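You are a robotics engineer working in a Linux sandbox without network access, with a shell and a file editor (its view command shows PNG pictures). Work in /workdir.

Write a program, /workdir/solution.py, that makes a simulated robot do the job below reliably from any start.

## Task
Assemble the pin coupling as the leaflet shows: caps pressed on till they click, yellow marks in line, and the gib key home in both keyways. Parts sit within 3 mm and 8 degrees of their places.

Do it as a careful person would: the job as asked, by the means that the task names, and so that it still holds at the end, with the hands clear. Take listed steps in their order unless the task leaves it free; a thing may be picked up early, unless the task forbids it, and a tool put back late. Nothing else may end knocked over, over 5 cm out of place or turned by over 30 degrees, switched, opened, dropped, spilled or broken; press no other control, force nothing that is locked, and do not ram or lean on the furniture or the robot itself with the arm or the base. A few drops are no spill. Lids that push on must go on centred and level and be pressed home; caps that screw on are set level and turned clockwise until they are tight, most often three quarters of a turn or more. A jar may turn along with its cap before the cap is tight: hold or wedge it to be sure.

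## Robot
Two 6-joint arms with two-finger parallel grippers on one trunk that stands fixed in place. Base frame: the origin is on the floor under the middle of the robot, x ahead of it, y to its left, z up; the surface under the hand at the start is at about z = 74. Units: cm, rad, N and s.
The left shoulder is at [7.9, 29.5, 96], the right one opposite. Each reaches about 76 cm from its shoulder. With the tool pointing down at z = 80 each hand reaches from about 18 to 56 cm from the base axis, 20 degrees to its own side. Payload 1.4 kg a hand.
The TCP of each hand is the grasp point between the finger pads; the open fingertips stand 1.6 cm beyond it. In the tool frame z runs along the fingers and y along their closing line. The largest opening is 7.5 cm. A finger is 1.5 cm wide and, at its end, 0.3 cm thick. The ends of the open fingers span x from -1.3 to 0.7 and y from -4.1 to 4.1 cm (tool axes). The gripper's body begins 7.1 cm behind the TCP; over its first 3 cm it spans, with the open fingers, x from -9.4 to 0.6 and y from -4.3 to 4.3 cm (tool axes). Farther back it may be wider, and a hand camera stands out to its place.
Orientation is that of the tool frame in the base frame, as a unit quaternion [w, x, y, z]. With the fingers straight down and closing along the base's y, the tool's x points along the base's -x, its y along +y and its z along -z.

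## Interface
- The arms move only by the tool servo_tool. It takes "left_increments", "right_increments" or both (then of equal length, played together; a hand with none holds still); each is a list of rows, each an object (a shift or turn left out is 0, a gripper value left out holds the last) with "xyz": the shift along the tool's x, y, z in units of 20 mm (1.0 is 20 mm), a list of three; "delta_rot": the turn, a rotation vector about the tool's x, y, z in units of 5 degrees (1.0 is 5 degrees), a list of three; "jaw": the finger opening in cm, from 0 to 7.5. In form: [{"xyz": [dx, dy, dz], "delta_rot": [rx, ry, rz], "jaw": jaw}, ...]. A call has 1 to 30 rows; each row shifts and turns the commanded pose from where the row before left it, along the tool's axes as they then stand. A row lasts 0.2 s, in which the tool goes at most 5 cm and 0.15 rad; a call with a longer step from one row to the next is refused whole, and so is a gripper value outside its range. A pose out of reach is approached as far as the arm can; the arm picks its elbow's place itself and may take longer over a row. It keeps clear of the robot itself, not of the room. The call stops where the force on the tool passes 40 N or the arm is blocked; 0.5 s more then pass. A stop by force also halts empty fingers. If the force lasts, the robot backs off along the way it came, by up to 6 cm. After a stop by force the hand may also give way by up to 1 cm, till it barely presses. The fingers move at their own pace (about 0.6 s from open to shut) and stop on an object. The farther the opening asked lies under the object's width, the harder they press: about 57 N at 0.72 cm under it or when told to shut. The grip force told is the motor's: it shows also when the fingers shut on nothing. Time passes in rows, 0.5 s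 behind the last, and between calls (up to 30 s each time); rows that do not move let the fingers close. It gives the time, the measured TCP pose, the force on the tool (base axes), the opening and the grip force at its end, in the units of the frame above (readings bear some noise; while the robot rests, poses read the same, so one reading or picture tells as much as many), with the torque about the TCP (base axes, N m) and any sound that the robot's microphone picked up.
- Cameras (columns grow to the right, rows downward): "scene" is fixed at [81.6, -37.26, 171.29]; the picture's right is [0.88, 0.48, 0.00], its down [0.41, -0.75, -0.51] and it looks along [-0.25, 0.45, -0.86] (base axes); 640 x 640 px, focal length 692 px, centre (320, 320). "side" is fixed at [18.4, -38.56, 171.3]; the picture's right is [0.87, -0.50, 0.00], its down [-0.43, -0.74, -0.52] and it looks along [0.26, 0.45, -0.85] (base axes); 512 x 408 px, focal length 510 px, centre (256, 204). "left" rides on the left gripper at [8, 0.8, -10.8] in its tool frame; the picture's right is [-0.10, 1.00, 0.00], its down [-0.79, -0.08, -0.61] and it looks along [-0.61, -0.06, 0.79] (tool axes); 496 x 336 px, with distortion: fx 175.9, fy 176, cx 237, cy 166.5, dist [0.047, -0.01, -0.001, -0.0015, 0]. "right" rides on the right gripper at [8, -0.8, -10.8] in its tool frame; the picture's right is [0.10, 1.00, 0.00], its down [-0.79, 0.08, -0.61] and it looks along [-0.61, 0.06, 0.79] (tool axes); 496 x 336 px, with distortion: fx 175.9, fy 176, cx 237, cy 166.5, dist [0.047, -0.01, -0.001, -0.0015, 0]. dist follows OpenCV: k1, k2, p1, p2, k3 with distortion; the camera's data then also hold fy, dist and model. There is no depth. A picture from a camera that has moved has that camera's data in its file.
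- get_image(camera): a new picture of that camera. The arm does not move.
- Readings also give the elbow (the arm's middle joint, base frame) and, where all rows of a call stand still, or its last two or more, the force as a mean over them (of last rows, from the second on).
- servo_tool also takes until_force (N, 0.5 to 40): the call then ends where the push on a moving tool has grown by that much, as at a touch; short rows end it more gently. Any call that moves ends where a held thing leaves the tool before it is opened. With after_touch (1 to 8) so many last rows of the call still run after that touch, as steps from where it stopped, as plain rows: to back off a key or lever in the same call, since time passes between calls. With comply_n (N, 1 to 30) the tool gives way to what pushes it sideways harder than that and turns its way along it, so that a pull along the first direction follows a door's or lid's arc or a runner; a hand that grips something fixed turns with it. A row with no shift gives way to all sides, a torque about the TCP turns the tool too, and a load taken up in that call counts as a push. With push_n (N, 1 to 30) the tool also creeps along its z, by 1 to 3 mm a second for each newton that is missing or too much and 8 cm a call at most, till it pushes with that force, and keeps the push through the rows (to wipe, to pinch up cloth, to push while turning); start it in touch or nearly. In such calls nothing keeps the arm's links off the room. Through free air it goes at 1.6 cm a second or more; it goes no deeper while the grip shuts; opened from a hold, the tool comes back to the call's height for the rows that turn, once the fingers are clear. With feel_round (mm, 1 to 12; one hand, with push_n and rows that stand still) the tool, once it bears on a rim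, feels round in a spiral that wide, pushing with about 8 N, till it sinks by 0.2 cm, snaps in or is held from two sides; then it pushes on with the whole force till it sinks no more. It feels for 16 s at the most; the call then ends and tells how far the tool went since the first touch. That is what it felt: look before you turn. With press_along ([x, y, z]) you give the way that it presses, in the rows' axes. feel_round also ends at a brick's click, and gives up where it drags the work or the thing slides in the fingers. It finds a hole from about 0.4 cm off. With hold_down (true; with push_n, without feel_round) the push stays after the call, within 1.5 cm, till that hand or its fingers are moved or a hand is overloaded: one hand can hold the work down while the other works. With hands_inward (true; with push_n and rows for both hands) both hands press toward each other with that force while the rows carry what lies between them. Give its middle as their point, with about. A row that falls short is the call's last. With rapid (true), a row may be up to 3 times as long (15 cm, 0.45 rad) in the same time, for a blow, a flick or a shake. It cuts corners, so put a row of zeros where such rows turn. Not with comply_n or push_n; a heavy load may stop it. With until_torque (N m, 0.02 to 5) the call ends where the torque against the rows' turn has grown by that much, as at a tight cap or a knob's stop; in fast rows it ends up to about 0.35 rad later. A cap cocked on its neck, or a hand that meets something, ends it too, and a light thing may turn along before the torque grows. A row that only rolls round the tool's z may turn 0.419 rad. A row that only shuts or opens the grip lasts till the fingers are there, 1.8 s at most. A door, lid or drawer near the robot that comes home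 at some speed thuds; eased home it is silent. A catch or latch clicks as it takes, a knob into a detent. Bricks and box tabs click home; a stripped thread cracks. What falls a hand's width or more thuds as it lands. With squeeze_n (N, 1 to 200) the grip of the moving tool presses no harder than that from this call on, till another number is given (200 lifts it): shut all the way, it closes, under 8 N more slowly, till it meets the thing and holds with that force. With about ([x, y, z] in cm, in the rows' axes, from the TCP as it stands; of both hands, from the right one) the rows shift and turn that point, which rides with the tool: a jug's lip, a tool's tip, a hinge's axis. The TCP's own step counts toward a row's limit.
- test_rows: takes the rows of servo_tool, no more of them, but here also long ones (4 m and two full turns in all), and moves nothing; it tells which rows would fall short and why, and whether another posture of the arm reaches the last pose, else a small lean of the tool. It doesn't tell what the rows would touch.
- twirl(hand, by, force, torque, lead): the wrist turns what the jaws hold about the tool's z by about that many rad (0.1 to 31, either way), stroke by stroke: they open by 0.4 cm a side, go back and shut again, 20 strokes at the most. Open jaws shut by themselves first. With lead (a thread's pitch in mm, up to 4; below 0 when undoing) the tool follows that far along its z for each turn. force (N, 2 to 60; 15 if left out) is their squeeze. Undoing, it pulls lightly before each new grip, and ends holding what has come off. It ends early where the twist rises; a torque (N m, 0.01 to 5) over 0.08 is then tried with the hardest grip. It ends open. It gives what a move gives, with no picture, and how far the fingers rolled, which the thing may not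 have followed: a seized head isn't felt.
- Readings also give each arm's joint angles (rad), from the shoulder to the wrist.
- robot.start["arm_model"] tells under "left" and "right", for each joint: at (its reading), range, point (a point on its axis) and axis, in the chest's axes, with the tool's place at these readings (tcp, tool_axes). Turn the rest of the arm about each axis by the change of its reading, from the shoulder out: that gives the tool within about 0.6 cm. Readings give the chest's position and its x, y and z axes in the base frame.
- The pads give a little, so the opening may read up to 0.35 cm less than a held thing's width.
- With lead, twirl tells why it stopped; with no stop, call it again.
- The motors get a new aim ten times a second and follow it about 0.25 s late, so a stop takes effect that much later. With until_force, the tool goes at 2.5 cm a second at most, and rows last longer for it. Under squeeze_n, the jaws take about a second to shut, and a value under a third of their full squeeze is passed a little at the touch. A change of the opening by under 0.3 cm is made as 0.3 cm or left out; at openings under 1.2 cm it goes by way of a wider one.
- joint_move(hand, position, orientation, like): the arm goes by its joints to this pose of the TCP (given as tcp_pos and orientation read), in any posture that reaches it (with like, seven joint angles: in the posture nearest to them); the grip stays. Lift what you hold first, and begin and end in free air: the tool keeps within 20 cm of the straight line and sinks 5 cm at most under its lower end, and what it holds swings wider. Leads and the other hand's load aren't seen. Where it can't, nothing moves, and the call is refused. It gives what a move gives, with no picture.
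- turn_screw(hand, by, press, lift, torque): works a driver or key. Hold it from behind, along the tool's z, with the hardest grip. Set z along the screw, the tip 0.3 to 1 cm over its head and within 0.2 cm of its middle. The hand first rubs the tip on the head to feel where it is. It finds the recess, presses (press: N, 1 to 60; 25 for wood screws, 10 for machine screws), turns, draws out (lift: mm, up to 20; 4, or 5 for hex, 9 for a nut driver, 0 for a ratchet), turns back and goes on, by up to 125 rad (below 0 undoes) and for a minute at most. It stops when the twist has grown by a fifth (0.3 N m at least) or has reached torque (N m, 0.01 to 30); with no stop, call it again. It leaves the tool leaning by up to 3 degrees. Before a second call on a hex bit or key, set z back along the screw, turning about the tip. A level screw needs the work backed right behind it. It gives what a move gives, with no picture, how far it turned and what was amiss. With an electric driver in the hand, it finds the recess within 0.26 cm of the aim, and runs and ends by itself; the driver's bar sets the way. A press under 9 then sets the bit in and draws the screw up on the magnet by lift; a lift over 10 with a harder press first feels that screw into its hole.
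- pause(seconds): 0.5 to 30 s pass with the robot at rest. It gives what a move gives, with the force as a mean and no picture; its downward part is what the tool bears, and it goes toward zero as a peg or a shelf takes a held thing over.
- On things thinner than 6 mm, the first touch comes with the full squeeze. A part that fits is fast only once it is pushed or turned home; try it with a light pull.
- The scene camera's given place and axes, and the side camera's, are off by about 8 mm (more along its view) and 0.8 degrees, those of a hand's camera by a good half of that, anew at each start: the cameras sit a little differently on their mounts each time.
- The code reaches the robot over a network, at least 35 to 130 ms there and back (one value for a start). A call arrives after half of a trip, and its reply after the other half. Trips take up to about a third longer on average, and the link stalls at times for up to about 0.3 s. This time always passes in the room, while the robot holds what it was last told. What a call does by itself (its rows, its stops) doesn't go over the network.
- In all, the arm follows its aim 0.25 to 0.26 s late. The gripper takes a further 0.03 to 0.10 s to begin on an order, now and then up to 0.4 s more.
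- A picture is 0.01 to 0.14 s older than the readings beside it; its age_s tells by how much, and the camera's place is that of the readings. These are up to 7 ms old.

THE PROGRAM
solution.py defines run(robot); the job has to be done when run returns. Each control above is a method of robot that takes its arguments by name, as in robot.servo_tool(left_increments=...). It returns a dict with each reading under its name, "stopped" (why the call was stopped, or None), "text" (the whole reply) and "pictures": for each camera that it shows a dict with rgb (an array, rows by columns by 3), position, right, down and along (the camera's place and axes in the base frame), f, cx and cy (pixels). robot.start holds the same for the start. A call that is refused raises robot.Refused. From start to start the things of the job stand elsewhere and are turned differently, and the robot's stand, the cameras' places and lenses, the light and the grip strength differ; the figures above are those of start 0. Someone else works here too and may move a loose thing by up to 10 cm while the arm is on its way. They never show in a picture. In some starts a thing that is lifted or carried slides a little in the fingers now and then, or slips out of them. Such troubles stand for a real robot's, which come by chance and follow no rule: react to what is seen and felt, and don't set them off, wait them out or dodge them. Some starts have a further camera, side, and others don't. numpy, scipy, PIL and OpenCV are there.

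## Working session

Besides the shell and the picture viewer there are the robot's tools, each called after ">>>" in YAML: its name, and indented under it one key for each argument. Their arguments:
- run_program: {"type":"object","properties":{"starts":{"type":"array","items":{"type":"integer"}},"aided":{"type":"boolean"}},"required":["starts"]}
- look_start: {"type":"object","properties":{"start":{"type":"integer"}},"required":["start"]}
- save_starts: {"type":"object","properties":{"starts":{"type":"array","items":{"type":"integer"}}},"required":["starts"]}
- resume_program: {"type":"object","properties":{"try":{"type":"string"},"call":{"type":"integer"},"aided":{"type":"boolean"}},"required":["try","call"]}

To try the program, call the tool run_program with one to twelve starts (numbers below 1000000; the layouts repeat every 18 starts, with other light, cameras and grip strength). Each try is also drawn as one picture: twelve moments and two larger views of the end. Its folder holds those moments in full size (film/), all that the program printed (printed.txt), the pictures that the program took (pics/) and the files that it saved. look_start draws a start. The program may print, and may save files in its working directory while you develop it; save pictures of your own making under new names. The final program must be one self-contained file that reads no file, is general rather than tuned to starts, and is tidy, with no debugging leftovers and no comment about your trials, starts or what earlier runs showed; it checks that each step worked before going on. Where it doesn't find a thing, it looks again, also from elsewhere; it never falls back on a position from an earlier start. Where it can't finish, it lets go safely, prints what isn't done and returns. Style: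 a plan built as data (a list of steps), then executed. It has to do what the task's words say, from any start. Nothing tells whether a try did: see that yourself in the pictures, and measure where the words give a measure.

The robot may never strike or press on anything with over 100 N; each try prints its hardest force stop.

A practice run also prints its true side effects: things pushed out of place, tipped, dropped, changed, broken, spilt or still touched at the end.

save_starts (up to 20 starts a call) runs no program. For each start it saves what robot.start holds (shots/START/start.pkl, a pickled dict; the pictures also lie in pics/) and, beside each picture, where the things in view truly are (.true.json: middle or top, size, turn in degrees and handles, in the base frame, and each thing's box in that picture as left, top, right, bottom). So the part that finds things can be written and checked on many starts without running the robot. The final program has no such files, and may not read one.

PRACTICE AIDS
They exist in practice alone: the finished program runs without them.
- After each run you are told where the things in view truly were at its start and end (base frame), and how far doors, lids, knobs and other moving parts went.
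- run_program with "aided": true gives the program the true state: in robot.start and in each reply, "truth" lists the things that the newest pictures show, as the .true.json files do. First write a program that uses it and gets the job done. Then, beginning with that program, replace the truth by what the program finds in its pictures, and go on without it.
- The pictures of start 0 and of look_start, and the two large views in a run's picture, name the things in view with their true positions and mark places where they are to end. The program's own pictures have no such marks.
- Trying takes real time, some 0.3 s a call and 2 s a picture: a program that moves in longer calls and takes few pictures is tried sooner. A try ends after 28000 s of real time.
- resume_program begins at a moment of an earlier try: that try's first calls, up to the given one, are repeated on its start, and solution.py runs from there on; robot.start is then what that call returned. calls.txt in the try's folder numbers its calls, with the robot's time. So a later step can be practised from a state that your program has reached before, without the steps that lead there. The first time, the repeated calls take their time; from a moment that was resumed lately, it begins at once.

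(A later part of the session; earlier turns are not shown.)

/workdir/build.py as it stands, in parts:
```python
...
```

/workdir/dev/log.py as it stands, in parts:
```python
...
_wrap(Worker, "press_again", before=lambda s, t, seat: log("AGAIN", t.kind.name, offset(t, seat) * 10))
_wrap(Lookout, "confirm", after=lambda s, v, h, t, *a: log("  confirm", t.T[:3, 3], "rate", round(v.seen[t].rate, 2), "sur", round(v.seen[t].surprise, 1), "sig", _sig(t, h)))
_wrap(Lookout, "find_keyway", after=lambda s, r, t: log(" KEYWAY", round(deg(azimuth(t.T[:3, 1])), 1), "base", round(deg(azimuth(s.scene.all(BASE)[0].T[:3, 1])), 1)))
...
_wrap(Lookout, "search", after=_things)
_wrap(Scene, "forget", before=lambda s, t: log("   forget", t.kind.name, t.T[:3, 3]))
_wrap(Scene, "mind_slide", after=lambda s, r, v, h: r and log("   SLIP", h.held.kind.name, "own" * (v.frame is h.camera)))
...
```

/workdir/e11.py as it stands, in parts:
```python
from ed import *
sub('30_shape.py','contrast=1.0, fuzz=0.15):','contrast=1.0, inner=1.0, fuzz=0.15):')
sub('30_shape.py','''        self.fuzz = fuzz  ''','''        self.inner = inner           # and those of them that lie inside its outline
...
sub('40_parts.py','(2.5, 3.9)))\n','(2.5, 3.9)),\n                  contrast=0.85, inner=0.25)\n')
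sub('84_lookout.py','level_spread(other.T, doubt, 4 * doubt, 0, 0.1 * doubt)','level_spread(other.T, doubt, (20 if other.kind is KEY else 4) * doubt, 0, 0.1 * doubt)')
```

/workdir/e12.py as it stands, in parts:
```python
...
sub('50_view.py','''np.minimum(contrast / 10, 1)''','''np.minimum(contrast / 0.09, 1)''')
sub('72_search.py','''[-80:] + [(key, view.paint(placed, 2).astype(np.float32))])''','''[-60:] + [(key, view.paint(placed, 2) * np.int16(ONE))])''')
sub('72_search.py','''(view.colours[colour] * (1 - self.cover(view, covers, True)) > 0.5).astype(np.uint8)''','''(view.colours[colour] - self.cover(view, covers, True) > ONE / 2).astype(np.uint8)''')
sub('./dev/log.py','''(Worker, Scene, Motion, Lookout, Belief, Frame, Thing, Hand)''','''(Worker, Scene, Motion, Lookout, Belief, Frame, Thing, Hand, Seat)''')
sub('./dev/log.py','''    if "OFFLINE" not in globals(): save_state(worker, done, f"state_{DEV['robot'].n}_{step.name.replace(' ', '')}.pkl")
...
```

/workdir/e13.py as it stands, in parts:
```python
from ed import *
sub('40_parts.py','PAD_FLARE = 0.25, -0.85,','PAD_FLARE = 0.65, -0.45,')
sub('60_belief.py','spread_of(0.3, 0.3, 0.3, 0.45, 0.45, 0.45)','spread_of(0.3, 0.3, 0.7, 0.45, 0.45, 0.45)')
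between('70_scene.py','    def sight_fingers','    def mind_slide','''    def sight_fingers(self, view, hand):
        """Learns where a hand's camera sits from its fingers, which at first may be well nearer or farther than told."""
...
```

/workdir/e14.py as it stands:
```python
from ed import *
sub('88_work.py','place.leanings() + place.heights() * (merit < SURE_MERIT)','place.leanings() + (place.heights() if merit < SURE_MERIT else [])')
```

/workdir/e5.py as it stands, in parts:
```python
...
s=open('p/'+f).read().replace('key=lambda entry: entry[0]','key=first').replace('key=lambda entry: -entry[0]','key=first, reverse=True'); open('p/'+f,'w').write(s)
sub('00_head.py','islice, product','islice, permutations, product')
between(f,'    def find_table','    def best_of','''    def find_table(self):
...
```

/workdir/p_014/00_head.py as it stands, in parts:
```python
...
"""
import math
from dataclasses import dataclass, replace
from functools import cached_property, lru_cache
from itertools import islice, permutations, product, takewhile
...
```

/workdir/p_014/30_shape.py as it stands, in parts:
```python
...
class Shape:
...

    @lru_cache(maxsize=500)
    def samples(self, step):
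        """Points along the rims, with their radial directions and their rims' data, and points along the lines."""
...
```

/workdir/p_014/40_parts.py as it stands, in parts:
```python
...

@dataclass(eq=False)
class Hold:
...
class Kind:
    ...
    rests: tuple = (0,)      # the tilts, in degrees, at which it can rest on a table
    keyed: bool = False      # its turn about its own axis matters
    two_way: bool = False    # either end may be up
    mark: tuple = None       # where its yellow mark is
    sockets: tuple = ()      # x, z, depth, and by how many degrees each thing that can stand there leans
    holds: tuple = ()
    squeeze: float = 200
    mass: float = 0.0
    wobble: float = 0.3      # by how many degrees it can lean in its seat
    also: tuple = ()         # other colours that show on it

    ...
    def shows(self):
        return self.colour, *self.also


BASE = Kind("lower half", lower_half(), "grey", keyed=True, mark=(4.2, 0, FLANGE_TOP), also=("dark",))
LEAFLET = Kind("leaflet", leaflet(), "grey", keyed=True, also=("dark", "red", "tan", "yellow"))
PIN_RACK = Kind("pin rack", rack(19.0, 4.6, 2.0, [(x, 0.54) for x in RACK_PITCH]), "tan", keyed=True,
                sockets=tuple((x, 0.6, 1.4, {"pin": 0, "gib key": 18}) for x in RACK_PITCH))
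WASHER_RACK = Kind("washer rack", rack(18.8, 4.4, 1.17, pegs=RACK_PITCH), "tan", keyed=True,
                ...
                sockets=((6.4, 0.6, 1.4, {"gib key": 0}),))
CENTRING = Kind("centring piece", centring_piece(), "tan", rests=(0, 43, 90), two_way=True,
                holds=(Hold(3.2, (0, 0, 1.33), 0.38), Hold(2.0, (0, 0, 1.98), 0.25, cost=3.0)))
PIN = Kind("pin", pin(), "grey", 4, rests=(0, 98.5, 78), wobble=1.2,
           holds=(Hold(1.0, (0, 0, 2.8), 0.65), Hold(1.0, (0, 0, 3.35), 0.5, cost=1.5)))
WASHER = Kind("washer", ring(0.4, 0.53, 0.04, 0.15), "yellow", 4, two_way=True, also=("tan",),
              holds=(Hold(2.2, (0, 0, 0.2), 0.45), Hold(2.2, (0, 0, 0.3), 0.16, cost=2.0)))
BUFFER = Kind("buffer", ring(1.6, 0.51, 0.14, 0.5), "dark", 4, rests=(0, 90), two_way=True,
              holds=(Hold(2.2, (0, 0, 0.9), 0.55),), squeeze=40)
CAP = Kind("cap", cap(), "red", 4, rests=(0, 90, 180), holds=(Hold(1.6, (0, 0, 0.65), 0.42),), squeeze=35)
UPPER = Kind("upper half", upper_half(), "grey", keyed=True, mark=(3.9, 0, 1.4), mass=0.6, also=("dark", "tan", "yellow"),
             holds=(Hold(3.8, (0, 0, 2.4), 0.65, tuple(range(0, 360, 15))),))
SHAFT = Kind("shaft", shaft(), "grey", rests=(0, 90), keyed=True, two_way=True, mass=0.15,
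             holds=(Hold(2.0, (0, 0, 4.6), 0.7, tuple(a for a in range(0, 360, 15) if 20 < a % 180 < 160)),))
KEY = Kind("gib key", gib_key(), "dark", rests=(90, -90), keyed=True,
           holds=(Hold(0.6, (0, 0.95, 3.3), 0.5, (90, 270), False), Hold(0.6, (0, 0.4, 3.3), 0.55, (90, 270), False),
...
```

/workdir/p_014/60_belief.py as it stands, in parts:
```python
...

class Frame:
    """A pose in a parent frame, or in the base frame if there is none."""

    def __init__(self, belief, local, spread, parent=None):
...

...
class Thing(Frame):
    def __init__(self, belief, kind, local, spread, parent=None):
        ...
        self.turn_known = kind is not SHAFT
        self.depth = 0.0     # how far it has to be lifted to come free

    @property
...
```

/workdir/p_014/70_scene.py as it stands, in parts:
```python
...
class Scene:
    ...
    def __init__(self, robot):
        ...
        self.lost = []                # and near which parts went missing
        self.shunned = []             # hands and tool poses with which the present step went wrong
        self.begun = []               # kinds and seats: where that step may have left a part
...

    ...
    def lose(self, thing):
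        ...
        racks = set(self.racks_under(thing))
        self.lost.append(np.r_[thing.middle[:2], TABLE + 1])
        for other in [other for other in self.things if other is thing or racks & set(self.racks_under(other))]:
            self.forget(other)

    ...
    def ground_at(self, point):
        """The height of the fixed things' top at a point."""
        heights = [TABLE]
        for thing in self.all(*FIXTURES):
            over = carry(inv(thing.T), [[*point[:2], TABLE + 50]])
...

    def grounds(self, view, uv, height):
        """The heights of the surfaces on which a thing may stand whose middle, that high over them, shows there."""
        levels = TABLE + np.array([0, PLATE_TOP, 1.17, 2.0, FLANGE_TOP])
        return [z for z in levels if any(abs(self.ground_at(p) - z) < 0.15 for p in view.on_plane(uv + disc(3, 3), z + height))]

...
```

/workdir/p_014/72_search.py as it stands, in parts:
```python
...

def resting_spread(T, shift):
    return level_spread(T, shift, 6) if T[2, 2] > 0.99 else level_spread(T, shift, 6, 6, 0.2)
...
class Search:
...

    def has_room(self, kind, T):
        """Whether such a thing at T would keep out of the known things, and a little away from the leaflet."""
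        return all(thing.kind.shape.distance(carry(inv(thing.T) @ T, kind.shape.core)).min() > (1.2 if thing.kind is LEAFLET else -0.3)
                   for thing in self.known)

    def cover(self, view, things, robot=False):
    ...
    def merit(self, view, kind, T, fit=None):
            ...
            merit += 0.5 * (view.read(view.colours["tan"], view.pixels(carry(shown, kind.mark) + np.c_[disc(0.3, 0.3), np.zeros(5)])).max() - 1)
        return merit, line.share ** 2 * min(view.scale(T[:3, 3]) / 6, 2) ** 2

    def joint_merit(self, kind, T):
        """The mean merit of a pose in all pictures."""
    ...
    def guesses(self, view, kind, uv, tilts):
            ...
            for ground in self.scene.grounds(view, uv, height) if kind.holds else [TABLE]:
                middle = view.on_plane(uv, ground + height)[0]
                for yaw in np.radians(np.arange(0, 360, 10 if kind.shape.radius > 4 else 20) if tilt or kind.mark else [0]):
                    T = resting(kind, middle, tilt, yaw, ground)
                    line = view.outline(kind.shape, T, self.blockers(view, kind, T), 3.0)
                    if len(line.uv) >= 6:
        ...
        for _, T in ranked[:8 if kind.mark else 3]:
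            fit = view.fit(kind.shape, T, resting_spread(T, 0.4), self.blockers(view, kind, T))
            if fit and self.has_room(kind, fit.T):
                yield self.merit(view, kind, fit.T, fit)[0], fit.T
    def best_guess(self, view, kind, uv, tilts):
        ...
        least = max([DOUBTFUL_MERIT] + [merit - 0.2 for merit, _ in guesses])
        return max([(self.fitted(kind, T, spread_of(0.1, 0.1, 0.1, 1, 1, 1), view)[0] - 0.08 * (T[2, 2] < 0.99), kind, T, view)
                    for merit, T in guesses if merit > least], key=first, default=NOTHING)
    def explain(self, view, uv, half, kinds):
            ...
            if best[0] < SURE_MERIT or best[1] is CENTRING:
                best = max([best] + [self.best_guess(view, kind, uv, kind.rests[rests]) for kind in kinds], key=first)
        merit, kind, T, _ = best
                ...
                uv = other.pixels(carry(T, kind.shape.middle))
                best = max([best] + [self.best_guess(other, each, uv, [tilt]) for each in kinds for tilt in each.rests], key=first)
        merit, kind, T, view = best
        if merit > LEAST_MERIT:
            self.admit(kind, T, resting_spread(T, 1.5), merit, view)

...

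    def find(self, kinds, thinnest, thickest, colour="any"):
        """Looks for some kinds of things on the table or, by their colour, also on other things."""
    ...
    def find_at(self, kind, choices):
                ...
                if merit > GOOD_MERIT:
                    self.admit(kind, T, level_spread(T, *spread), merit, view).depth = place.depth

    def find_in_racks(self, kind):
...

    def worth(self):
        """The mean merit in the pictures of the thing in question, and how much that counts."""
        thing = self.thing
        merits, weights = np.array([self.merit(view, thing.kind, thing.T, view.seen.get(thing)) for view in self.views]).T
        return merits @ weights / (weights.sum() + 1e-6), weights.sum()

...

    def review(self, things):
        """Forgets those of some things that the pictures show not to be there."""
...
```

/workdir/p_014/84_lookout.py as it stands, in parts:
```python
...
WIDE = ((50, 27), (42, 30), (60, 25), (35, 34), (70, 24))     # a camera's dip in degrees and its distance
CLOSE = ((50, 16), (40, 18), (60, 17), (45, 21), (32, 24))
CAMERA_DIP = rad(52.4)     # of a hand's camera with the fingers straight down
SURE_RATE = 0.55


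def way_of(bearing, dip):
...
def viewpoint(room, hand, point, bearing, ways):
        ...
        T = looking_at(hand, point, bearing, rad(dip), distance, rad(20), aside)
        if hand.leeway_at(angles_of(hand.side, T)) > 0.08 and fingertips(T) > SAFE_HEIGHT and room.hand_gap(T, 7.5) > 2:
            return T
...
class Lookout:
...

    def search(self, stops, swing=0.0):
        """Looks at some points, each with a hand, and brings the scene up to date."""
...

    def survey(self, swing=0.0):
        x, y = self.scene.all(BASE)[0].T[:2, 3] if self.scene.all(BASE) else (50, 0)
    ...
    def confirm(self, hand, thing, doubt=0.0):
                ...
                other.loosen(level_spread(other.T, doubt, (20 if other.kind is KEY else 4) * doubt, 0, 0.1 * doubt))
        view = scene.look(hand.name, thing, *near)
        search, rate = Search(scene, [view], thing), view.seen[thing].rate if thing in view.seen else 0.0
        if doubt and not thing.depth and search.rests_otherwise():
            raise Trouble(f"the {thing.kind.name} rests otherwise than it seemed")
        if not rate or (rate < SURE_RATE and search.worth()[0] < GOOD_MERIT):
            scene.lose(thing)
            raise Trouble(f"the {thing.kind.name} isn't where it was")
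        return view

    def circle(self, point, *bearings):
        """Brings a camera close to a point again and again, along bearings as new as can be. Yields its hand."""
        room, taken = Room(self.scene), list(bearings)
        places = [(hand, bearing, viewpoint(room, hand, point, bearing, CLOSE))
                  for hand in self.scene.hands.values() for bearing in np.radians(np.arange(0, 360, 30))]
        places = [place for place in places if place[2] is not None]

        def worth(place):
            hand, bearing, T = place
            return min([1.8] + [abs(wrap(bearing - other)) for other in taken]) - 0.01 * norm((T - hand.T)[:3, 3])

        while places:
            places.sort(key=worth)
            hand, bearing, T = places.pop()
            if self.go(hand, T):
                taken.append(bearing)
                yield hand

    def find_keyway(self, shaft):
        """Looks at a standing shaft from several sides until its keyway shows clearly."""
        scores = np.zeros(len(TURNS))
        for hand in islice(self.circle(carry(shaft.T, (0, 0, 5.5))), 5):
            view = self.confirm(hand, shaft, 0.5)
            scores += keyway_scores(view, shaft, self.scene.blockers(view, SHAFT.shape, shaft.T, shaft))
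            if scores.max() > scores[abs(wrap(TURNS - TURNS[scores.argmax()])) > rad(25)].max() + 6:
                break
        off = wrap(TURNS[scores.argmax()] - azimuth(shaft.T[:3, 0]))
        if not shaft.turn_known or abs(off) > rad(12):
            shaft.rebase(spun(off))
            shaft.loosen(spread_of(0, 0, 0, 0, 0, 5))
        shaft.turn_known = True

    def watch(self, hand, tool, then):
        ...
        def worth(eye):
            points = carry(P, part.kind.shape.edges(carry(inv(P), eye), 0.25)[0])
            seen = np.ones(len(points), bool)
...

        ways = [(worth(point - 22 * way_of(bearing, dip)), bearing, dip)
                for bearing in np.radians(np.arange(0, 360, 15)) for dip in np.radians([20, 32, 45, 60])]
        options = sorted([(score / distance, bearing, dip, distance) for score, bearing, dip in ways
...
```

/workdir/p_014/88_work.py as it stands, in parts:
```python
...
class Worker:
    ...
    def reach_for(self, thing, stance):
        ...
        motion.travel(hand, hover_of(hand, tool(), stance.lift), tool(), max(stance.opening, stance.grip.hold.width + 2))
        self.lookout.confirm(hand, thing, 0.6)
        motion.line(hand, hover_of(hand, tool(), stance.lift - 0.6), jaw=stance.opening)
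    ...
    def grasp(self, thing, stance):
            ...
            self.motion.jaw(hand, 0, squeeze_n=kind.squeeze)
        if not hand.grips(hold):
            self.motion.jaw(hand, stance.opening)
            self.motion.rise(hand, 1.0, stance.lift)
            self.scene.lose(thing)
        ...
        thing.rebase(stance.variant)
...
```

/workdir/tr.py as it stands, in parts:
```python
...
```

```bash
cd /workdir && cat > e15.py <<'EOF'
from ed import *
sub('00_head.py','import math\n','import math\nfrom contextlib import contextmanager\n')

# ---- kinds
sub('40_parts.py','''    keyed: bool = False      # its turn''','''    leans: tuple = ()        # and about which it may lean on something
    keyed: bool = False      # its turn''')
sub('40_parts.py','''    sockets: tuple = ()''','''    ends: tuple = ()         # z and the way that it faces for ends that differ by a dark hole alone, and which has it
    sockets: tuple = ()''')
sub('40_parts.py','''    squeeze: float = 200
''','''    squeeze: float = 200
    give: float = 0.37       # by how much the fingers may shut under its width
''')
sub('40_parts.py','rests=(0, 43, 90), two_way=True,','rests=(0, 43, 90), leans=(20, 65), two_way=True,')
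sub('40_parts.py','rests=(0, 98.5, 78), wobble','rests=(0, 98.5), leans=(72, 88, 110), wobble')
sub('40_parts.py','''"yellow", 4, two_way=True,''','''"yellow", 4, leans=(20, 55), two_way=True,''')
sub('40_parts.py','''rests=(0, 90), two_way=True,
              holds=(Hold(2.2, (0, 0, 0.9), 0.55),), squeeze=40)''','''rests=(0, 90), leans=(22, 68), two_way=True,
              holds=(Hold(2.2, (0, 0, 0.9), 0.55),), squeeze=40, give=0.7)''')
sub('40_parts.py','''rests=(0, 90, 180), holds=(Hold(1.6, (0, 0, 0.65), 0.42),), squeeze=35)''','''rests=(0, 90, 180), leans=(30, 150), ends=((0, -1, True), (1.1, 1, False)),
           holds=(Hold(1.6, (0, 0, 0.65), 0.42),), squeeze=35)''')
sub('40_parts.py','''rests=(0, 90), keyed=True, two_way=True, mass=0.15,''','''rests=(0, 90), leans=(80, 62), keyed=True, two_way=True, mass=0.15,''')
sub('40_parts.py','''rests=(90, -90), keyed=True,''','''rests=(90, -90), leans=(72, -72, 108, -108), keyed=True,''')

# ---- belief
sub('60_belief.py','''

class Frame:''','''
    @contextmanager
    def trial(self):
        """All that is added and learnt in it is forgotten at its end."""
        P, stamp, states = self.P.copy(), self.stamp, {member: dict(vars(member)) for member in self.members}
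        try:
            yield
        finally:
            self.P, self.stamp, self.members = P, stamp, list(states)
            for member, state in states.items():
                member.__dict__ = state


class Frame:''')
sub('60_belief.py','''        self.depth = 0.0     # how far it has to be lifted to come free
''','''        self.checked = False     # whether it is sure how it rests
        self.depth = 0.0         # how far it has to be lifted to come free
''')

# ---- scene
sub('70_scene.py','''        self.shunned = []             # hands''','''        self.upset = False            # whether any has so far
        self.empty = []               # points at which a close look showed no part
        self.shunned = []             # hands''')
sub('70_scene.py','''        self.lost.append(np.r_[thing.middle[:2], TABLE + 1])
''','''        self.lost.append(np.r_[thing.middle[:2], TABLE + 1])
        self.upset = True
''')
sub('70_scene.py','''        """The height of the fixed things' top at a point."""
        heights = [TABLE]
        for thing in self.all(*FIXTURES):''','''        """The height of the large things' top at a point."""
        heights = [TABLE]
        for thing in self.all(UPPER, *FIXTURES):''')
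sub('70_scene.py','''[0, PLATE_TOP, 1.17, 2.0, FLANGE_TOP])''','''[0, PLATE_TOP, 1.17, 1.4, 2.0, FLANGE_TOP, FLANGE_TOP + 2.4])''')
sub('70_scene.py','''< 0.15 for p in view''','''< 0.11 for p in view''')

# ---- search
between('72_search.py','def resting_spread','@dataclass','''def lies_flat(kind, T):
    return min(abs(deg(angle_between(T[:3, 2], Z)) - abs(tilt)) for tilt in kind.rests) < 0.6


def resting_spread(kind, T, shift):
    return level_spread(T, shift, 6) if lies_flat(kind, T) else level_spread(T, shift, 6, 7, 0.25)


def rarity(kind, T):
    """The merit by which a pose has to be better than an upright one to be taken instead."""
    return 0.06 * (T[2, 2] < 0.99) + 0.1 * (not lies_flat(kind, T))


''')
sub('72_search.py','''    def has_room(self, kind, T):
        """Whether such a thing at T would keep out of the known things, and a little away from the leaflet."""
        return all(thing.kind.shape.distance(carry(inv(thing.T) @ T, kind.shape.core)).min() > (1.2 if thing.kind is LEAFLET else -0.3)
                   for thing in self.known)
''','''    def gaps(self, points):
        return {thing: thing.kind.shape.distance(carry(inv(thing.T), points)).min() for thing in self.known}

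    def can_rest(self, kind, T):
        """Whether such a thing at T keeps out of the known things and off the leaflet, and has one to lean on if it leans."""
        gaps = self.gaps(carry(T, kind.shape.core))
        return (all(gap > (1.2 if thing.kind is LEAFLET else -0.3) for thing, gap in gaps.items())
                and (lies_flat(kind, T) or min(gaps.values(), default=9) < 0.9))
''')
sub('72_search.py','''        return merit, line.share ** 2''','''        for z, up, holed in kind.ends:
            face = np.c_[np.vstack([disc(0.15, 0.15), 0.55 * unit(disc(1.5, 1)[[0, 1, 2, 3, 5, 6, 7, 8]])]), np.full(13, z)]
            wide = up * unit(carry(inv(shown), view.eye) - z * Z)[2] * view.scale(T[:3, 3])
            if wide > 2 and view.sees(carry(T, face), blockers).all():
                middle, ring = np.split(view.read(view.tones, view.pixels(carry(shown, face)))[:, 0], [5])
                merit -= 0.4 * ramp(wide, 2, 5) * abs(ramp(1 - middle.mean() / np.median(ring), 0.1, 0.35) - holed)
        return merit, line.share ** 2''')
sub('72_search.py','''                middle = view.on_plane(uv, ground + height)[0]
                for yaw''','''                middle = view.on_plane(uv, ground + height)[0]
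                if round(deg(tilt)) in kind.leans and min(self.gaps([middle]).values(), default=9) > kind.shape.radius + 1:
                    continue
                for yaw''')
sub('72_search.py','''resting_spread(T, 0.4), self.blockers(view, kind, T))
            if fit and self.has_room(kind, fit.T):''','''resting_spread(kind, T, 0.4), self.blockers(view, kind, T))
            if fit and self.can_rest(kind, fit.T):''')
sub('72_search.py','''[0] - 0.08 * (T[2, 2] < 0.99), kind''','''[0] - rarity(kind, T), kind''')
sub('72_search.py','''[self.best_guess(view, kind, uv, kind.rests[rests]) for kind in kinds]''','''[self.best_guess(view, kind, uv, (kind.rests + kind.leans)[rests]) for kind in kinds]''')
sub('72_search.py','''[self.best_guess(other, each, uv, [tilt]) for each in kinds for tilt in each.rests], key=first)''','''[self.best_guess(other, each, uv, tilts) for each in kinds for tilts in each.tilts], key=first)''')
sub('40_parts.py','''        return self.colour, *self.also
''','''        return self.colour, *self.also

    @property
    def tilts(self):
        """The ways in which it may rest, each as a list of tilts."""
        return [[tilt] for tilt in self.rests] + [self.leans]
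''')
between('72_search.py','''        if merit > LEAST_MERIT:
            self.admit(kind, T, resting''','    def find(self','''        if merit > LEAST_MERIT and all(norm(carry(T, kind.shape.middle) - point) > 1.5 for point in self.scene.empty):
            self.admit(kind, T, resting_spread(kind, T, 1.5), merit, view).checked = T[2, 2] > 0.99 and not self.scene.upset

    def admit(self, kind, T, spread, merit, source=None):
        thing = self.scene.add(kind, T, spread)
        thing.merit = merit
        for view in sorted(self.views, key=lambda other: other is not source):
            self.scene.sight(view, thing, resting_spread(kind, T, 0.1) if view is source else None)
        return thing

    def tried(self, kind, T, source):
        """The merit of a thing that was found at T in one picture, when it has to be the same in all."""
        with self.scene.belief.trial():
            thing = self.admit(kind, T, resting_spread(kind, T, 1.5), 0.0, source)
            self.scene.things.remove(thing)
            T, fits = thing.T, [view.seen.pop(thing, None) for view in self.views]
        return self.mean_merit(kind, T, fits)[0] * self.can_rest(kind, T)

    def identify(self, point, kinds):
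        """Adds the part that close pictures of a point show, if they show one, and returns it."""
        guesses = [(merit, kind, T, view) for kind, view in product(kinds, self.views) for tilts in kind.tilts
                   for merit, T in self.guesses(view, kind, view.pixels(point), tilts) if merit > POOR_MERIT]
        merit, kind, T, view = max([(self.tried(kind, T, view) - rarity(kind, T), kind, T, view) for _, kind, T, view in guesses],
                                   key=first, default=NOTHING)
        return self.admit(kind, T, resting_spread(kind, T, 1.5), merit, view) if merit > DOUBTFUL_MERIT else None

''')
sub('72_search.py','''                    self.admit(kind, T, level_spread(T, *spread), merit, view).depth = place.depth
''','''                    thing = self.admit(kind, T, level_spread(T, *spread), merit, view)
                    thing.depth, thing.checked = place.depth, True
''')
between('72_search.py','    def worth(self):','    def review','''    def worth(self):
        """The mean merit in the pictures of the thing in question, and how much that counts."""
        return self.mean_merit(self.thing.kind, self.thing.T, [view.seen.get(self.thing) for view in self.views])

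''')
sub('72_search.py','''    def joint_merit(self''','''    def mean_merit(self, kind, T, fits):
        merits, weights = np.array([self.merit(view, kind, T, fit) for view, fit in zip(self.views, fits)]).T
        return merits @ weights / (weights.sum() + 1e-6), weights.sum()

    def joint_merit(self''')

# ---- exposure
sub('30_shape.py','''    @lru_cache(maxsize=500)
    def samples''','''    def exposure(self, T, eye, placed):
        """The share of its edges that an eye sees past some placed shapes when it is at T."""
        points, middle = carry(T, self.edges(carry(inv(T), eye), 0.25)[0]), carry(T, self.middle)
        seen = np.ones(len(points), bool)
        for other, where in placed:
            if other.may_hide(where, eye, middle, self.radius):
                seen &= ~other.hides(carry(inv(where), points), carry(inv(where), eye), other.slack)
        return seen.mean()

    @lru_cache(maxsize=500)
    def samples''')
between('84_lookout.py','''            points = carry(P, part.kind.shape.edges''','''
        ways = [(worth''','''            return part.kind.shape.exposure(P, eye, blockers) * (1.05 - (unit(point - eye) @ ray) ** 2)
''')
sub('84_lookout.py','CLOSE = ((50, 16), (40, 18), (60, 17), (45, 21), (32, 24))','CLOSE = ((50, 16), (40, 18), (60, 17), (45, 21), (72, 18), (60, 23), (32, 24))')
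sub('84_lookout.py',''' > 0.08 and fingertips(T) > SAFE_HEIGHT and room.hand_gap(T, 7.5) > 2:''',''' > 0.08 and room.hand_gap(T, 7.5) > 2:''')
between('84_lookout.py','''    def search(self, stops''','''    def survey''','''    @contextmanager
    def album(self):
        """A list for pictures that are kept for a while."""
        kept = []
        try:
            yield kept
        finally:
            for view in kept:
                self.scene.belief.drop(view.frame)

    def search(self, stops, swing=0.0):
        """Looks at some points, each with a hand, and brings the scene up to date."""
        scene = self.scene
        with self.album() as kept:
            kept += [scene.look(name, keep=True) for name in scene.hands if scene.lost]
            scene.lost.clear()
            for hand, point in stops:
                if self.go(hand, viewpoint(Room(scene), hand, point, azimuth(point - root_of(hand.side)) + swing, WIDE)):
                    kept.append(scene.look(hand.name, *scene.near(point, 15), keep=True))
            self.motion.park_both()
            Search(scene, [scene.look(name, *scene.things) for name in self.fixed] + kept).find_all()

''')
between('84_lookout.py','''        view = scene.look(hand.name, thing, *near)''','''    def find_keyway''','''        view = scene.look(hand.name, thing, *near)
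        rate = view.seen[thing].rate if thing in view.seen else 0.0
        shows = thing.kind.shape.exposure(thing.T, view.eye, scene.placed(thing)) > LEAST_EXPOSURE
        if shows and (not rate or (rate < SURE_RATE and Search(scene, [view], thing).worth()[0] < GOOD_MERIT)):
            scene.lose(thing)
            raise Trouble(f"the {thing.kind.name} isn't where it was")
        return view

    def circle(self, thing, point, *bearings):
        """Brings a camera close to a point of a part again and again, along bearings as new as can be. Yields its hand."""
        room, others, taken, places = Room(self.scene), self.scene.placed(thing), list(bearings), []
        for bearing in np.radians(np.arange(0, 360, 30)):
            ways = sorted(CLOSE, key=lambda way: -round(4 * thing.kind.shape.exposure(thing.T, point - way[1] * way_of(bearing, rad(way[0])), others)))
            poses = [(hand, viewpoint(room, hand, point, bearing, ways)) for hand in self.scene.hands.values()]
            places += [(hand, bearing, T, thing.kind.shape.exposure(thing.T, (T @ hand.camera.local)[:3, 3], others))
                       for hand, T in poses if T is not None]

        def worth(place):
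            hand, bearing, T, exposure = place
            return exposure * (0.2 + min([1.8] + [abs(wrap(bearing - other)) for other in taken])) - 0.01 * norm((T - hand.T)[:3, 3])

        while places:
            places.sort(key=worth)
            hand, bearing, T, _ = places.pop()
            if self.go(hand, T):
                taken.append(bearing)
                yield hand

    def inspect(self, thing):
        """Looks closely at a part from three sides and finds anew what it is and how it rests."""
        scene, point = self.scene, thing.middle
        with self.album() as kept:
            kept += [scene.look(hand.name, keep=True) for hand in islice(self.circle(thing, point), 3)]
            if kept:
                scene.lose(thing) if False else scene.forget(thing)
                thing = Search(scene, kept).identify(point, [kind for kind in scene.lacks(PARTS) if kind.colour == thing.kind.colour])
        if not thing:
            scene.empty.append(point)
            scene.lost.append(point)
            raise Trouble("a close look shows no part there")
        thing.checked = True

'''.replace('scene.lose(thing) if False else ',''))
sub('84_lookout.py','self.circle(carry(shaft.T, (0, 0, 5.5)))','self.circle(shaft, carry(shaft.T, (0, 0, 5.5)))')
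sub('84_lookout.py','SURE_RATE = 0.55\n','SURE_RATE = 0.55\nLEAST_EXPOSURE = 0.4     # of a part in a picture that is to tell whether it is there\n')
sub('88_work.py','self.lookout.circle(thing.middle, azimuth','self.lookout.circle(thing, thing.middle, azimuth')

# ---- work
sub('88_work.py','self.lookout.confirm(hand, thing, 0.6)','self.lookout.confirm(hand, thing, 0.6 if is_upright(thing.T) else 0.25)')
sub('88_work.py','''        if not hand.grips(hold):
            self.motion.jaw(hand, stance.opening)
            self.motion.rise(hand, 1.0, stance.lift)
            self.scene.lose(thing)
            raise''','''        if not -kind.give < hand.width - hold.width < 0.12:
            self.motion.jaw(hand, stance.opening)
            self.motion.rise(hand, 1.0, stance.lift)
            thing.checked = False
            if thing.depth:
                self.scene.lose(thing)
            raise''')
sub('88_work.py','''        if not self.has_stayed(hand, thing, place):
            self.scene.lose(thing)
            raise Trouble(f"the {thing.kind.name} hasn't stayed in its place")
        if thing.kind is SHAFT and is_upright(thing.T):''','''        thing.checked = is_upright(place.T)
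        if thing.checked and not self.has_stayed(hand, thing, place):
            self.scene.lose(thing)
            raise Trouble(f"the {thing.kind.name} hasn't stayed in its place")
        if thing.checked and thing.kind is SHAFT:''')
between('88_work.py','''        """The loose part of a kind that is easiest''','''            if not thing.turn_known and is_upright''','''        """A loose part of a kind and its route to a seat. One that lies goes first, while there is most room."""
        scene = self.scene
        for thing in [thing for thing in scene.all(kind) if thing.state == "loose" and not thing.checked]:
            self.lookout.inspect(thing)

        def rank(choice):
            care, thing = choice
            return scene.doubts(thing), care == CARES[-1], is_upright(thing.T), -care, norm(thing.middle - seat.T[:3, 3])

        for care, thing in sorted(product(CARES, [thing for thing in scene.all(kind) if thing.state == "loose"]), key=rank):
''')
sub('88_work.py','self.scene.shunned, self.scene.begun = [], []','self.scene.shunned, self.scene.begun, self.scene.empty = [], [], []')
sub('88_work.py','''            except Trouble as trouble:
                print(trouble)
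                self.scene.shunned''','''            except (Trouble, ArithmeticError, ValueError, cv2.error) as trouble:
                print(trouble)
                self.scene.shunned''')
sub('./dev/log.py','''_wrap(Scene, "forget"''','''_wrap(Search, "identify", after=lambda s, t, p, kinds: log(" INSPECTED", p, len(s.views), "->", t and (t.kind.name, t.middle, "axis", t.T[:3, 2], "flat" * bool(lies_flat(t.kind, t.T)), round(float(t.merit), 2), [round(float(v.seen[t].rate), 2) if t in v.seen else None for v in s.views])))
_wrap(Scene, "forget"''')
sub('./dev/log.py','''"rate", round(v.seen[t].rate, 2), "sur", round(v.seen[t].surprise, 1), "sig"''','''"rate/sur", t in v.seen and (round(float(v.seen[t].rate), 2), round(float(v.seen[t].surprise), 1)), "sig"''')
EOF
python3 e15.py && python3 build.py rec log snap goon && cat t67.py t10.py t68.py; grep -n "resting_spread\|has_room\|rests" p/*.py | grep -v "^p/40"
```

```text
2773 lines
"replay the first survey with the present program; report against truth"
import sys,rp,io,time
from off import report,np,deg,twist_of,inv,mount_of,load,source
import off
for run in sys.argv[1:]:
    ns=rp.replay('runs/'+run,10**9,src=source(['rec','log']))
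    rob=ns['ROBOT']; ns['DEV']['robot']=rob
    # tolerate a different number of moves: serve pictures by camera
    w=ns['Worker'](rob); sur=[]
    look=ns['Scene'].look
    def hook(S,c,*a,**k):
        v=look(S,c,*a,**k); sur.extend(f.surprise for t,f in v.seen.items() if c in S.hands); return v
    ns['Scene'].look=hook
    t=time.time()
    try: ns['find_base'](w)
    except rp.End: print(run,'ended at',rob.n); continue
    truth=[]
    for _,_,r in load('runs/'+run)[:rob.n+1]:
        for x in r.get('truth') or []:
            if not any(o['name']==x['name'] and np.linalg.norm(np.subtract(o['centre'],x['centre']))<.3 for o in truth): truth.append(x)
    K={k.name:k for k in off.FIXTURES+off.PARTS+(off.LEAFLET,)}
    for th in w.scene.things: th.kind=K[th.kind.name]
    print(run[4:],'%.0fs'%(time.time()-t),'sur %.1f'%np.mean(sur),[h.finger_looks for h in w.scene.hands.values()],report(w.scene,truth),flush=True)
"blind dry run: planning and travel only"
exec(open('/workdir/t9.py').read().split("if __name__")[0])
import traceback,pickle
OFFLINE=True
V='-v' in sys.argv
class Dummy:
    class seen_t(dict):
        def __contains__(s,k): return True
        def __missing__(s,k): return Fit(k.T,k.T,0,0,1,0,False)
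    def __init__(s): s.seen=Dummy.seen_t(); s.eye=np.zeros(3)
def dry(i):
    S=scene_of(i); rob=Fake(S.robot.start); S.robot=rob; rob.n=0; rob.clock=0; rob.pics=0
    st=rob.servo_tool; W=Worker.__new__(Worker); W.scene=S; W.motion=Motion(rob,S); W.lookout=Lookout(S,W.motion); rob.least=9
    def servo(**kw):
        n=[k for k in SIDES if k+'_increments' in kw][0]; h=S.hands[n]; assert 0<len(kw[n+'_increments'])<=30
        r=st(**kw); rob.n+=1; rob.clock=r['clock']; r['text']=''; r['stopped']=None; rob.last=r
        if r[n+'_grip_width']==0: r[n+'_grip_width']=rob.r[n+'_grip_width']=rob.hold.width
        if 'push_n' in kw: r['heard']='snap'
        rob.least=min(rob.least,balls_gap(S.hands['left'].balls(),S.hands['right'].balls()))
        return r
    rob.servo_tool=servo
    def look(*a,**k): rob.pics+=1; return Dummy()
    S.look=look; Search.worth=lambda s:(2,1); Search.rests_otherwise=lambda s:False; Search.joint_merit=lambda *a,**k:0; Lookout.survey=lambda s,swing=0:None
    def grasp(t,stance): rob.hold=stance.grip.hold; Worker.grasp(W,t,stance)
    W.grasp=grasp
    def lower(hand,T,force,**k): return Motion.lower(W.motion,hand,shifted(T,Z) if hand.held else T,force,**k)
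    W.motion.lower=lower
    W.lookout.find_keyway=lambda t:len(list(islice(W.lookout.circle(carry(t.T,(0,0,5.5))),3)))==3 or print('few views')
    DEV['robot']=rob
    base=S.all(BASE)[0]; done={'lower half':base}; t0=time.time(); bad=[]
    for step in PLAN:
        try: carry_out(W,step,done)
        except GiveUp as e:
            bad.append(f'{step.name}: {e}')
            for h in S.hands.values():
                if h.held: S.forget(h.held); h.held=None
            t=S.add(step.kind,pose(step.at),spread_of(.1,.1,.1,1,1,1),done[step.on]); t.state='seated'; done[step.name]=t
    W.stand_down()
    print(i,'cpu',round(time.time()-t0),'sim',round(rob.clock),'calls',rob.n,'pics',rob.pics,'apart',round(rob.least,1),bad,flush=True)
DEV={}
if V: exec(open('/workdir/dev/log.py').read())
for i in sys.argv[1:]:
    if i[0]!='-': dry(int(i))
"replay a run with the present program as far as it stays in step; show errors"
import sys,rp,io
from build import source
for run in sys.argv[1:]:
    ns=rp.replay('runs/'+run,10**9,src=source(['rec','log'])); ns['go']()
    print(run,ns['ROBOT'].n); print(''.join(l[:220]+'\n' for l in ns['LOG'].getvalue().split('\n')[-6:]))
p/60_belief.py:121:        self.checked = False     # whether it is sure how it rests
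p/72_search.py:30:    return min(abs(deg(angle_between(T[:3, 2], Z)) - abs(tilt)) for tilt in kind.rests) < 0.6
p/72_search.py:33:def resting_spread(kind, T, shift):
p/72_search.py:232:            fit = view.fit(kind.shape, T, resting_spread(kind, T, 0.4), self.blockers(view, kind, T))
p/72_search.py:248:        for rests in (slice(0, 1), slice(1, None)):
p/72_search.py:250:                best = max([best] + [self.best_guess(view, kind, uv, (kind.rests + kind.leans)[rests]) for kind in kinds], key=first)
p/72_search.py:258:            self.admit(kind, T, resting_spread(kind, T, 1.5), merit, view).checked = T[2, 2] > 0.99 and not self.scene.upset
p/72_search.py:264:            self.scene.sight(view, thing, resting_spread(kind, T, 0.1) if view is source else None)
p/72_search.py:270:            thing = self.admit(kind, T, resting_spread(kind, T, 1.5), 0.0, source)
p/72_search.py:281:        return self.admit(kind, T, resting_spread(kind, T, 1.5), merit, view) if merit > DOUBTFUL_MERIT else None
p/76_grips.py:182:        if 0 in self.kind.rests or anyhow:
p/76_grips.py:189:                for p in self.free_spots for tilt in self.kind.rests if 0 < abs(tilt) < 180 for yaw in range(0, 360, 30)]
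p/84_lookout.py:121:        """Looks closely at a part from three sides and finds anew what it is and how it rests."""
```

```bash
cd /workdir && ls runs | tr '\n' ' ' && df -h . | tail -1 && (python3 t67.py 014_start{73,76,74,81,83,85} > v/a.txt 2>&1 & python3 t67.py 014_start{88,89,79,84,77,78} > v/b.txt 2>&1; wait; cut -c1-330 v/a.txt v/b.txt)
```

```text
002_start1 003_start0 004_start0 005_start0 005_start13 005_start16 005_start6 006_start16 007_start19 007_start22 007_start23 007_start24 007_start26 007_start28 007_start30 007_start31 007_start33 008_start0 008_start13 008_start16 008_start17 008_start2 008_start9 009_start0 009_start2 009_start9 010_start13 010_start16 010_start17 010_start2 010_start36 010_start39 010_start41 010_start43 010_start47 010_start50 010_start51 010_start9 011_start54 011_start55 011_start57 011_start58 011_start59 011_start60 011_start61 011_start62 011_start64 011_start66 011_start68 011_start69 012_start73 012_start74 012_start76 012_start77 012_start78 012_start79 012_start81 012_start83 012_start84 012_start85 012_start88 012_start89 013_start73 013_start74 013_start76 013_start77 013_start78 013_start79 013_start81 013_start83 013_start84 013_start85 013_start88 013_start89 014_start73 014_start74 014_start76 014_start77 014_start78 014_start79 014_start81 014_start83 014_start84 014_start85 014_start88 014_start89 /dev/vda        252G   13G   69G  16% /
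start73 68s sur 1.8 [6, 6] worst 0.57 lack {} [] low [('pin', 0.98)]
start76 86s sur 1.4 [6, 6] worst 0.44 lack {} ['tilt pin 99 vs 75'] low [('pin', 1.08)]
start74 20s sur 3.5 [5, 5] worst 0.40 lack {} [] low []
start81 23s sur 2.1 [6, 6] worst 0.16 lack {} [] low []
start83 21s sur 2.4 [5, 5] worst 0.20 lack {} [] low []
start85 24s sur 1.9 [6, 6] worst 0.30 lack {} [] low []
start88 19s sur 1.8 [5, 5] worst 0.29 lack {} [] low []
start89 25s sur 2.6 [6, 6] worst 0.26 lack {} [] low []
start79 34s sur 2.6 [6, 6] worst 0.37 lack {} [] low [('gib key', 1.3)]
start84 34s sur 1.8 [6, 6] worst 0.57 lack {} [] low [('pin', 1.28)]
start77 23s sur 3.7 [5, 5] worst 0.40 lack {} [] low []
start78 27s sur 1.8 [6, 6] worst 0.17 lack {} [] low []
```

```bash
cd /workdir && cat > t70.py <<'EOF'
"dump first survey's scene+views: v/first_RUN.pkl"
import sys,rp,cap
from off import source
for run in sys.argv[1:]:
    ns=rp.replay('runs/'+run,10**9,src=source(['rec','log'])); rob=ns['ROBOT']; ns['DEV']['robot']=rob
    w=ns['Worker'](rob)
    def hook(s):
        with open(f'v/first_{run}.pkl','wb') as f: cap.dumper(ns,f).dump((s.scene,s.views))
        raise rp.End()
    ns['Search'].find_all=hook
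    try: ns['find_base'](w)
    except rp.End: pass
EOF
python3 t70.py 014_start76 014_start73 014_start84
cat > t71.py <<'EOF'
from off import *
S,views=load_pk(sys.argv[1]); se=Search(S,views)
bg=Search.best_guess
def hook(s,view,kind,uv,tilts):
    r=bg(s,view,kind,uv,tilts)
    if kind is KINDS[sys.argv[2]] and r[2] is not None: print(views.index(view),uv.round(),tilts,'%.2f'%r[0],carry(r[2],kind.shape.middle),'tilt %.0f'%deg(angle_between(r[2][:3,2],Z)),'yaw %.0f'%deg(azimuth(r[2][:3,2])))
    return r
Search.best_guess=hook
t=time.time(); se.find_all(); print(time.time()-t)
print([(t.middle,round(deg(angle_between(t.T[:3,2],Z))),round(t.merit,2)) for t in S.all(KINDS[sys.argv[2]])])
EOF
python3 t71.py v/first_014_start76.pkl pin; python3 tr.py 014_start76 "drive pin" 0 3 | head
```

```text
0 [ 75. 550.] (0,) 0.86 [ 38.39 -52.91  76.25] tilt 0 yaw 144
0 [366. 540.] (0,) 0.69 [ 63.49 -37.03  76.25] tilt 0 yaw 51
0 [505. 311.] (98.5, 72, 88, 110) 0.18 [63.14  8.75 74.73] tilt 98 yaw -162
9 [419. 143.] [98.5] 0.05 [66.99  6.56 74.73] tilt 98 yaw -36
2 [369. 101.] [0] 0.08 [66.11  1.82 76.25] tilt 0 yaw 56
2 [369. 101.] [98.5] 0.18 [67.89  1.73 74.72] tilt 98 yaw -97
0 [443. 396.] (0,) 0.62 [ 62.09 -13.    76.25] tilt 0 yaw 28
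0 [300. 302.] (0,) 1.56 [36.5  -5.91 76.25] tilt 0 yaw -99
0 [300. 302.] (98.5, 72, 88, 110) 0.15 [34.85 -3.52 74.73] tilt 99 yaw 121
12 [442.  84.] [0] 1.55 [36.53 -5.69 76.25] tilt 0 yaw -20
12 [442.  84.] [98.5] 0.31 [37.61 -3.71 74.72] tilt 98 yaw 61
8 [355.  11.] [0] 1.56 [36.48 -5.69 76.25] tilt 0 yaw 12
8 [355.  11.] [98.5] 0.68 [36.64 -4.46 74.72] tilt 99 yaw 82
0 [326. 309.] (0,) 1.57 [40.67 -5.46 76.25] tilt 0 yaw 87
0 [326. 309.] (98.5, 72, 88, 110) 0.10 [39.09 -2.73 74.73] tilt 99 yaw 119
8 [319.  58.] [0] 1.57 [40.69 -5.33 76.25] tilt 0 yaw 21
8 [319.  58.] [98.5] 0.61 [41.27 -4.05 74.72] tilt 99 yaw 64
2 [202.  25.] [0] 1.57 [40.72 -5.46 76.25] tilt 0 yaw -27
2 [202.  25.] [98.5] 0.68 [41.27 -6.5  74.72] tilt 99 yaw -59
0 [377. 271.] (0,) 0.37 [41.93  6.51 76.25] tilt 0 yaw -9
0 [377. 271.] (98.5, 72, 88, 110) 0.83 [42.56  6.86 74.98] tilt 109 yaw 155
5 [101. 116.] [98.5] 0.99 [42.71  8.07 74.72] tilt 99 yaw 177
5 [101. 116.] (72, 88, 110) 0.50 [42.91  8.4  75.24] tilt 69 yaw 164
8 [368. 105.] [98.5] 1.02 [42.65  7.64 74.72] tilt 99 yaw 36
8 [368. 105.] (72, 88, 110) 0.98 [42.53  7.16 75.17] tilt 106 yaw 39
0 [324. 341.] (0,) 1.42 [ 44.85 -12.93  77.05] tilt 0 yaw 34
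0 [324. 341.] (98.5, 72, 88, 110) 0.19 [42.8  -9.56 74.72] tilt 99 yaw 121
3 [38. 85.] [0] 1.43 [ 44.88 -13.    77.05] tilt 0 yaw 10
8 [241.  65.] [0] 1.43 [ 44.87 -12.91  77.05] tilt 0 yaw -104
8 [241.  65.] [98.5] 0.40 [ 45.88 -12.43  75.53] tilt 98 yaw 22
8 [241.  65.] (72, 88, 110) 0.27 [ 46.47 -10.23  76.24] tilt 72 yaw -10
0 [363. 305.] (98.5, 72, 88, 110) 0.11 [48.91 -8.64 80.17] tilt 112 yaw 99
2 [276. 150.] (0,) 0.31 [ 66.91 -16.27  76.25] tilt 0 yaw 56
8 [171. 151.] (0,) 0.12 [ 64.51 -15.79  76.25] tilt 0 yaw -140
8 [171. 151.] (98.5, 72, 88, 110) 0.25 [ 68.13 -15.66  74.72] tilt 99 yaw -100
13 [184. 227.] (98.5, 72, 88, 110) 0.01 [ 59.61 -38.59  74.72] tilt 99 yaw -64
13 [204. 228.] (98.5, 72, 88, 110) -0.03 [ 60.39 -32.42  74.73] tilt 98 yaw -36
13 [196. 228.] (98.5, 72, 88, 110) -0.03 [ 59.84 -35.14  74.72] tilt 99 yaw -58
0 [366. 537.] (98.5, 72, 88, 110) 0.42 [ 62.85 -35.85  75.12] tilt 107 yaw 140
1 [419. 358.] (98.5, 72, 88, 110) 0.24 [ 39.2  -52.17  75.01] tilt 110 yaw 24
1 [380. 330.] (98.5, 72, 88, 110) 0.29 [ 38.81 -45.32  75.  ] tilt 111 yaw 16
1 [186. 247.] (98.5, 72, 88, 110) -0.22 [25.57 -8.92 74.73] tilt 98 yaw 53
1 [244. 126.] (0,) 0.23 [56.48 11.82 78.25] tilt 0 yaw -157
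2 [276. 132.] (0,) 0.27 [53.7  -7.41 81.45] tilt 0 yaw 64
2 [276. 132.] (98.5, 72, 88, 110) 0.20 [55.01 -8.47 80.22] tilt 113 yaw -39
2 [ 97. 169.] (0,) 0.06 [ 38.33 -48.64  76.25] tilt 0 yaw 107
3 [ 51. 130.] (0,) 0.19 [ 47.72 -15.49  81.45] tilt 0 yaw -90
5 [ 95. 187.] (98.5, 72, 88, 110) 0.12 [ 65.54 -13.71  75.06] tilt 111 yaw -38
5 [219. 168.] (98.5, 72, 88, 110) 0.06 [55.64 20.17 76.71] tilt 120 yaw -2
5 [  7. 191.] (98.5, 72, 88, 110) -0.03 [ 62.17 -34.58  74.91] tilt 106 yaw -81
6 [ 78. 190.] (98.5, 72, 88, 110) -0.09 [ 37.86 -49.39  75.53] tilt 100 yaw 95
6 [196. 196.] (0,) 0.19 [ 52.52 -13.02  81.45] tilt 0 yaw -122
6 [196. 196.] (98.5, 72, 88, 110) 0.04 [ 54.1  -14.68  80.17] tilt 110 yaw -44
6 [200. 196.] (0,) 0.19 [ 52.5  -13.    81.45] tilt 0 yaw -136
6 [200. 196.] (98.5, 72, 88, 110) 0.04 [ 54.08 -14.66  80.17] tilt 110 yaw -43
7 [315.   0.] (98.5, 72, 88, 110) 0.32 [26.61 18.12 74.72] tilt 99 yaw -81
7 [396. 169.] (0,) 0.21 [54.92 13.13 78.25] tilt 0 yaw 73
7 [443. 112.] (98.5, 72, 88, 110) 0.52 [50.86 21.45 75.89] tilt 99 yaw -42
7 [189. 160.] (0,) 0.02 [25.65 -8.88 76.25] tilt 0 yaw -163
7 [189. 160.] (98.5, 72, 88, 110) 0.12 [ 26.49 -11.1   74.73] tilt 98 yaw -81
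7 [230. 247.] (0,) 0.00 [ 62.28 -47.01  76.25] tilt 0 yaw 141
7 [230. 247.] (98.5, 72, 88, 110) 0.01 [ 65.79 -53.58  74.73] tilt 98 yaw -76
7 [267. 227.] (0,) 0.16 [ 50.6  -13.73  81.45] tilt 0 yaw 67
7 [267. 227.] (98.5, 72, 88, 110) 0.06 [ 53.77 -16.58  79.92] tilt 99 yaw -39
7 [271. 227.] (98.5, 72, 88, 110) 0.04 [ 53.81 -16.58  79.92] tilt 99 yaw -39
8 [171. 151.] (0,) 0.12 [ 64.51 -15.79  76.25] tilt 0 yaw -140
8 [171. 151.] (98.5, 72, 88, 110) 0.25 [ 68.13 -15.66  74.72] tilt 99 yaw -100
8 [176. 146.] (0,) 0.06 [ 64.27 -15.76  76.25] tilt 0 yaw -115
8 [176. 146.] (98.5, 72, 88, 110) 0.11 [ 66.28 -16.45  75.15] tilt 73 yaw 78
11 [253.  46.] (0,) 0.58 [ 36.35 -45.13  76.25] tilt 0 yaw 55
12 [491. 158.] (98.5, 72, 88, 110) 0.24 [52.49 21.36 74.99] tilt 115 yaw 167
12 [479. 159.] (98.5, 72, 88, 110) 0.21 [51.87 16.07 75.89] tilt 117 yaw 161
12 [449. 158.] (0,) 0.20 [50.35 11.43 76.25] tilt 0 yaw -165
13 [397. 104.] (98.5, 72, 88, 110) 0.22 [26.72 -7.58 74.73] tilt 98 yaw 83
13 [185. 227.] (98.5, 72, 88, 110) 0.00 [ 59.56 -38.57  74.72] tilt 99 yaw -66
13 [204. 228.] (98.5, 72, 88, 110) -0.03 [ 60.39 -32.42  74.73] tilt 98 yaw -36
13 [193. 227.] (98.5, 72, 88, 110) -0.02 [ 59.85 -35.16  74.72] tilt 99 yaw -57
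13 [433. 233.] (98.5, 72, 88, 110) 0.17 [50.21 18.04 76.15] tilt 70 yaw -21
13 [441. 234.] (98.5, 72, 88, 110) 0.08 [50.38 18.22 76.2 ] tilt 66 yaw -20
13 [468. 174.] (0,) 0.16 [33.58  8.86 76.25] tilt 0 yaw 160
13 [443. 255.] (98.5, 72, 88, 110) 0.14 [58.33 24.57 76.93] tilt 76 yaw -20
13 [415. 233.] (0,) 0.34 [50.43 14.02 76.25] tilt 0 yaw -36
13 [415. 233.] (98.5, 72, 88, 110) 0.20 [51.48 14.13 76.17] tilt 76 yaw -18
13 [420. 253.] (98.5, 72, 88, 110) 0.05 [58.11 19.76 76.96] tilt 75 yaw -21
76.44445753097534
[(array([36.47, -5.86, 76.26]), 0, np.float64(1.56)), (array([40.7 , -5.45, 76.28]), 0, np.float64(1.57)), (array([42.64,  7.64, 74.72]), 99, np.float64(1.08)), (array([ 44.87, -12.94,  77.06]), 0, np.float64(1.43))]
0  ([43.3, 7.3, 75.0], 75, 130.0) ([45.3, -13.0, 77.0], 0, -85.0) ([37.0, -6.0, 76.2], 0, -27.0) ([41.1, -5.6, 76.2], 0, -58.0)
```

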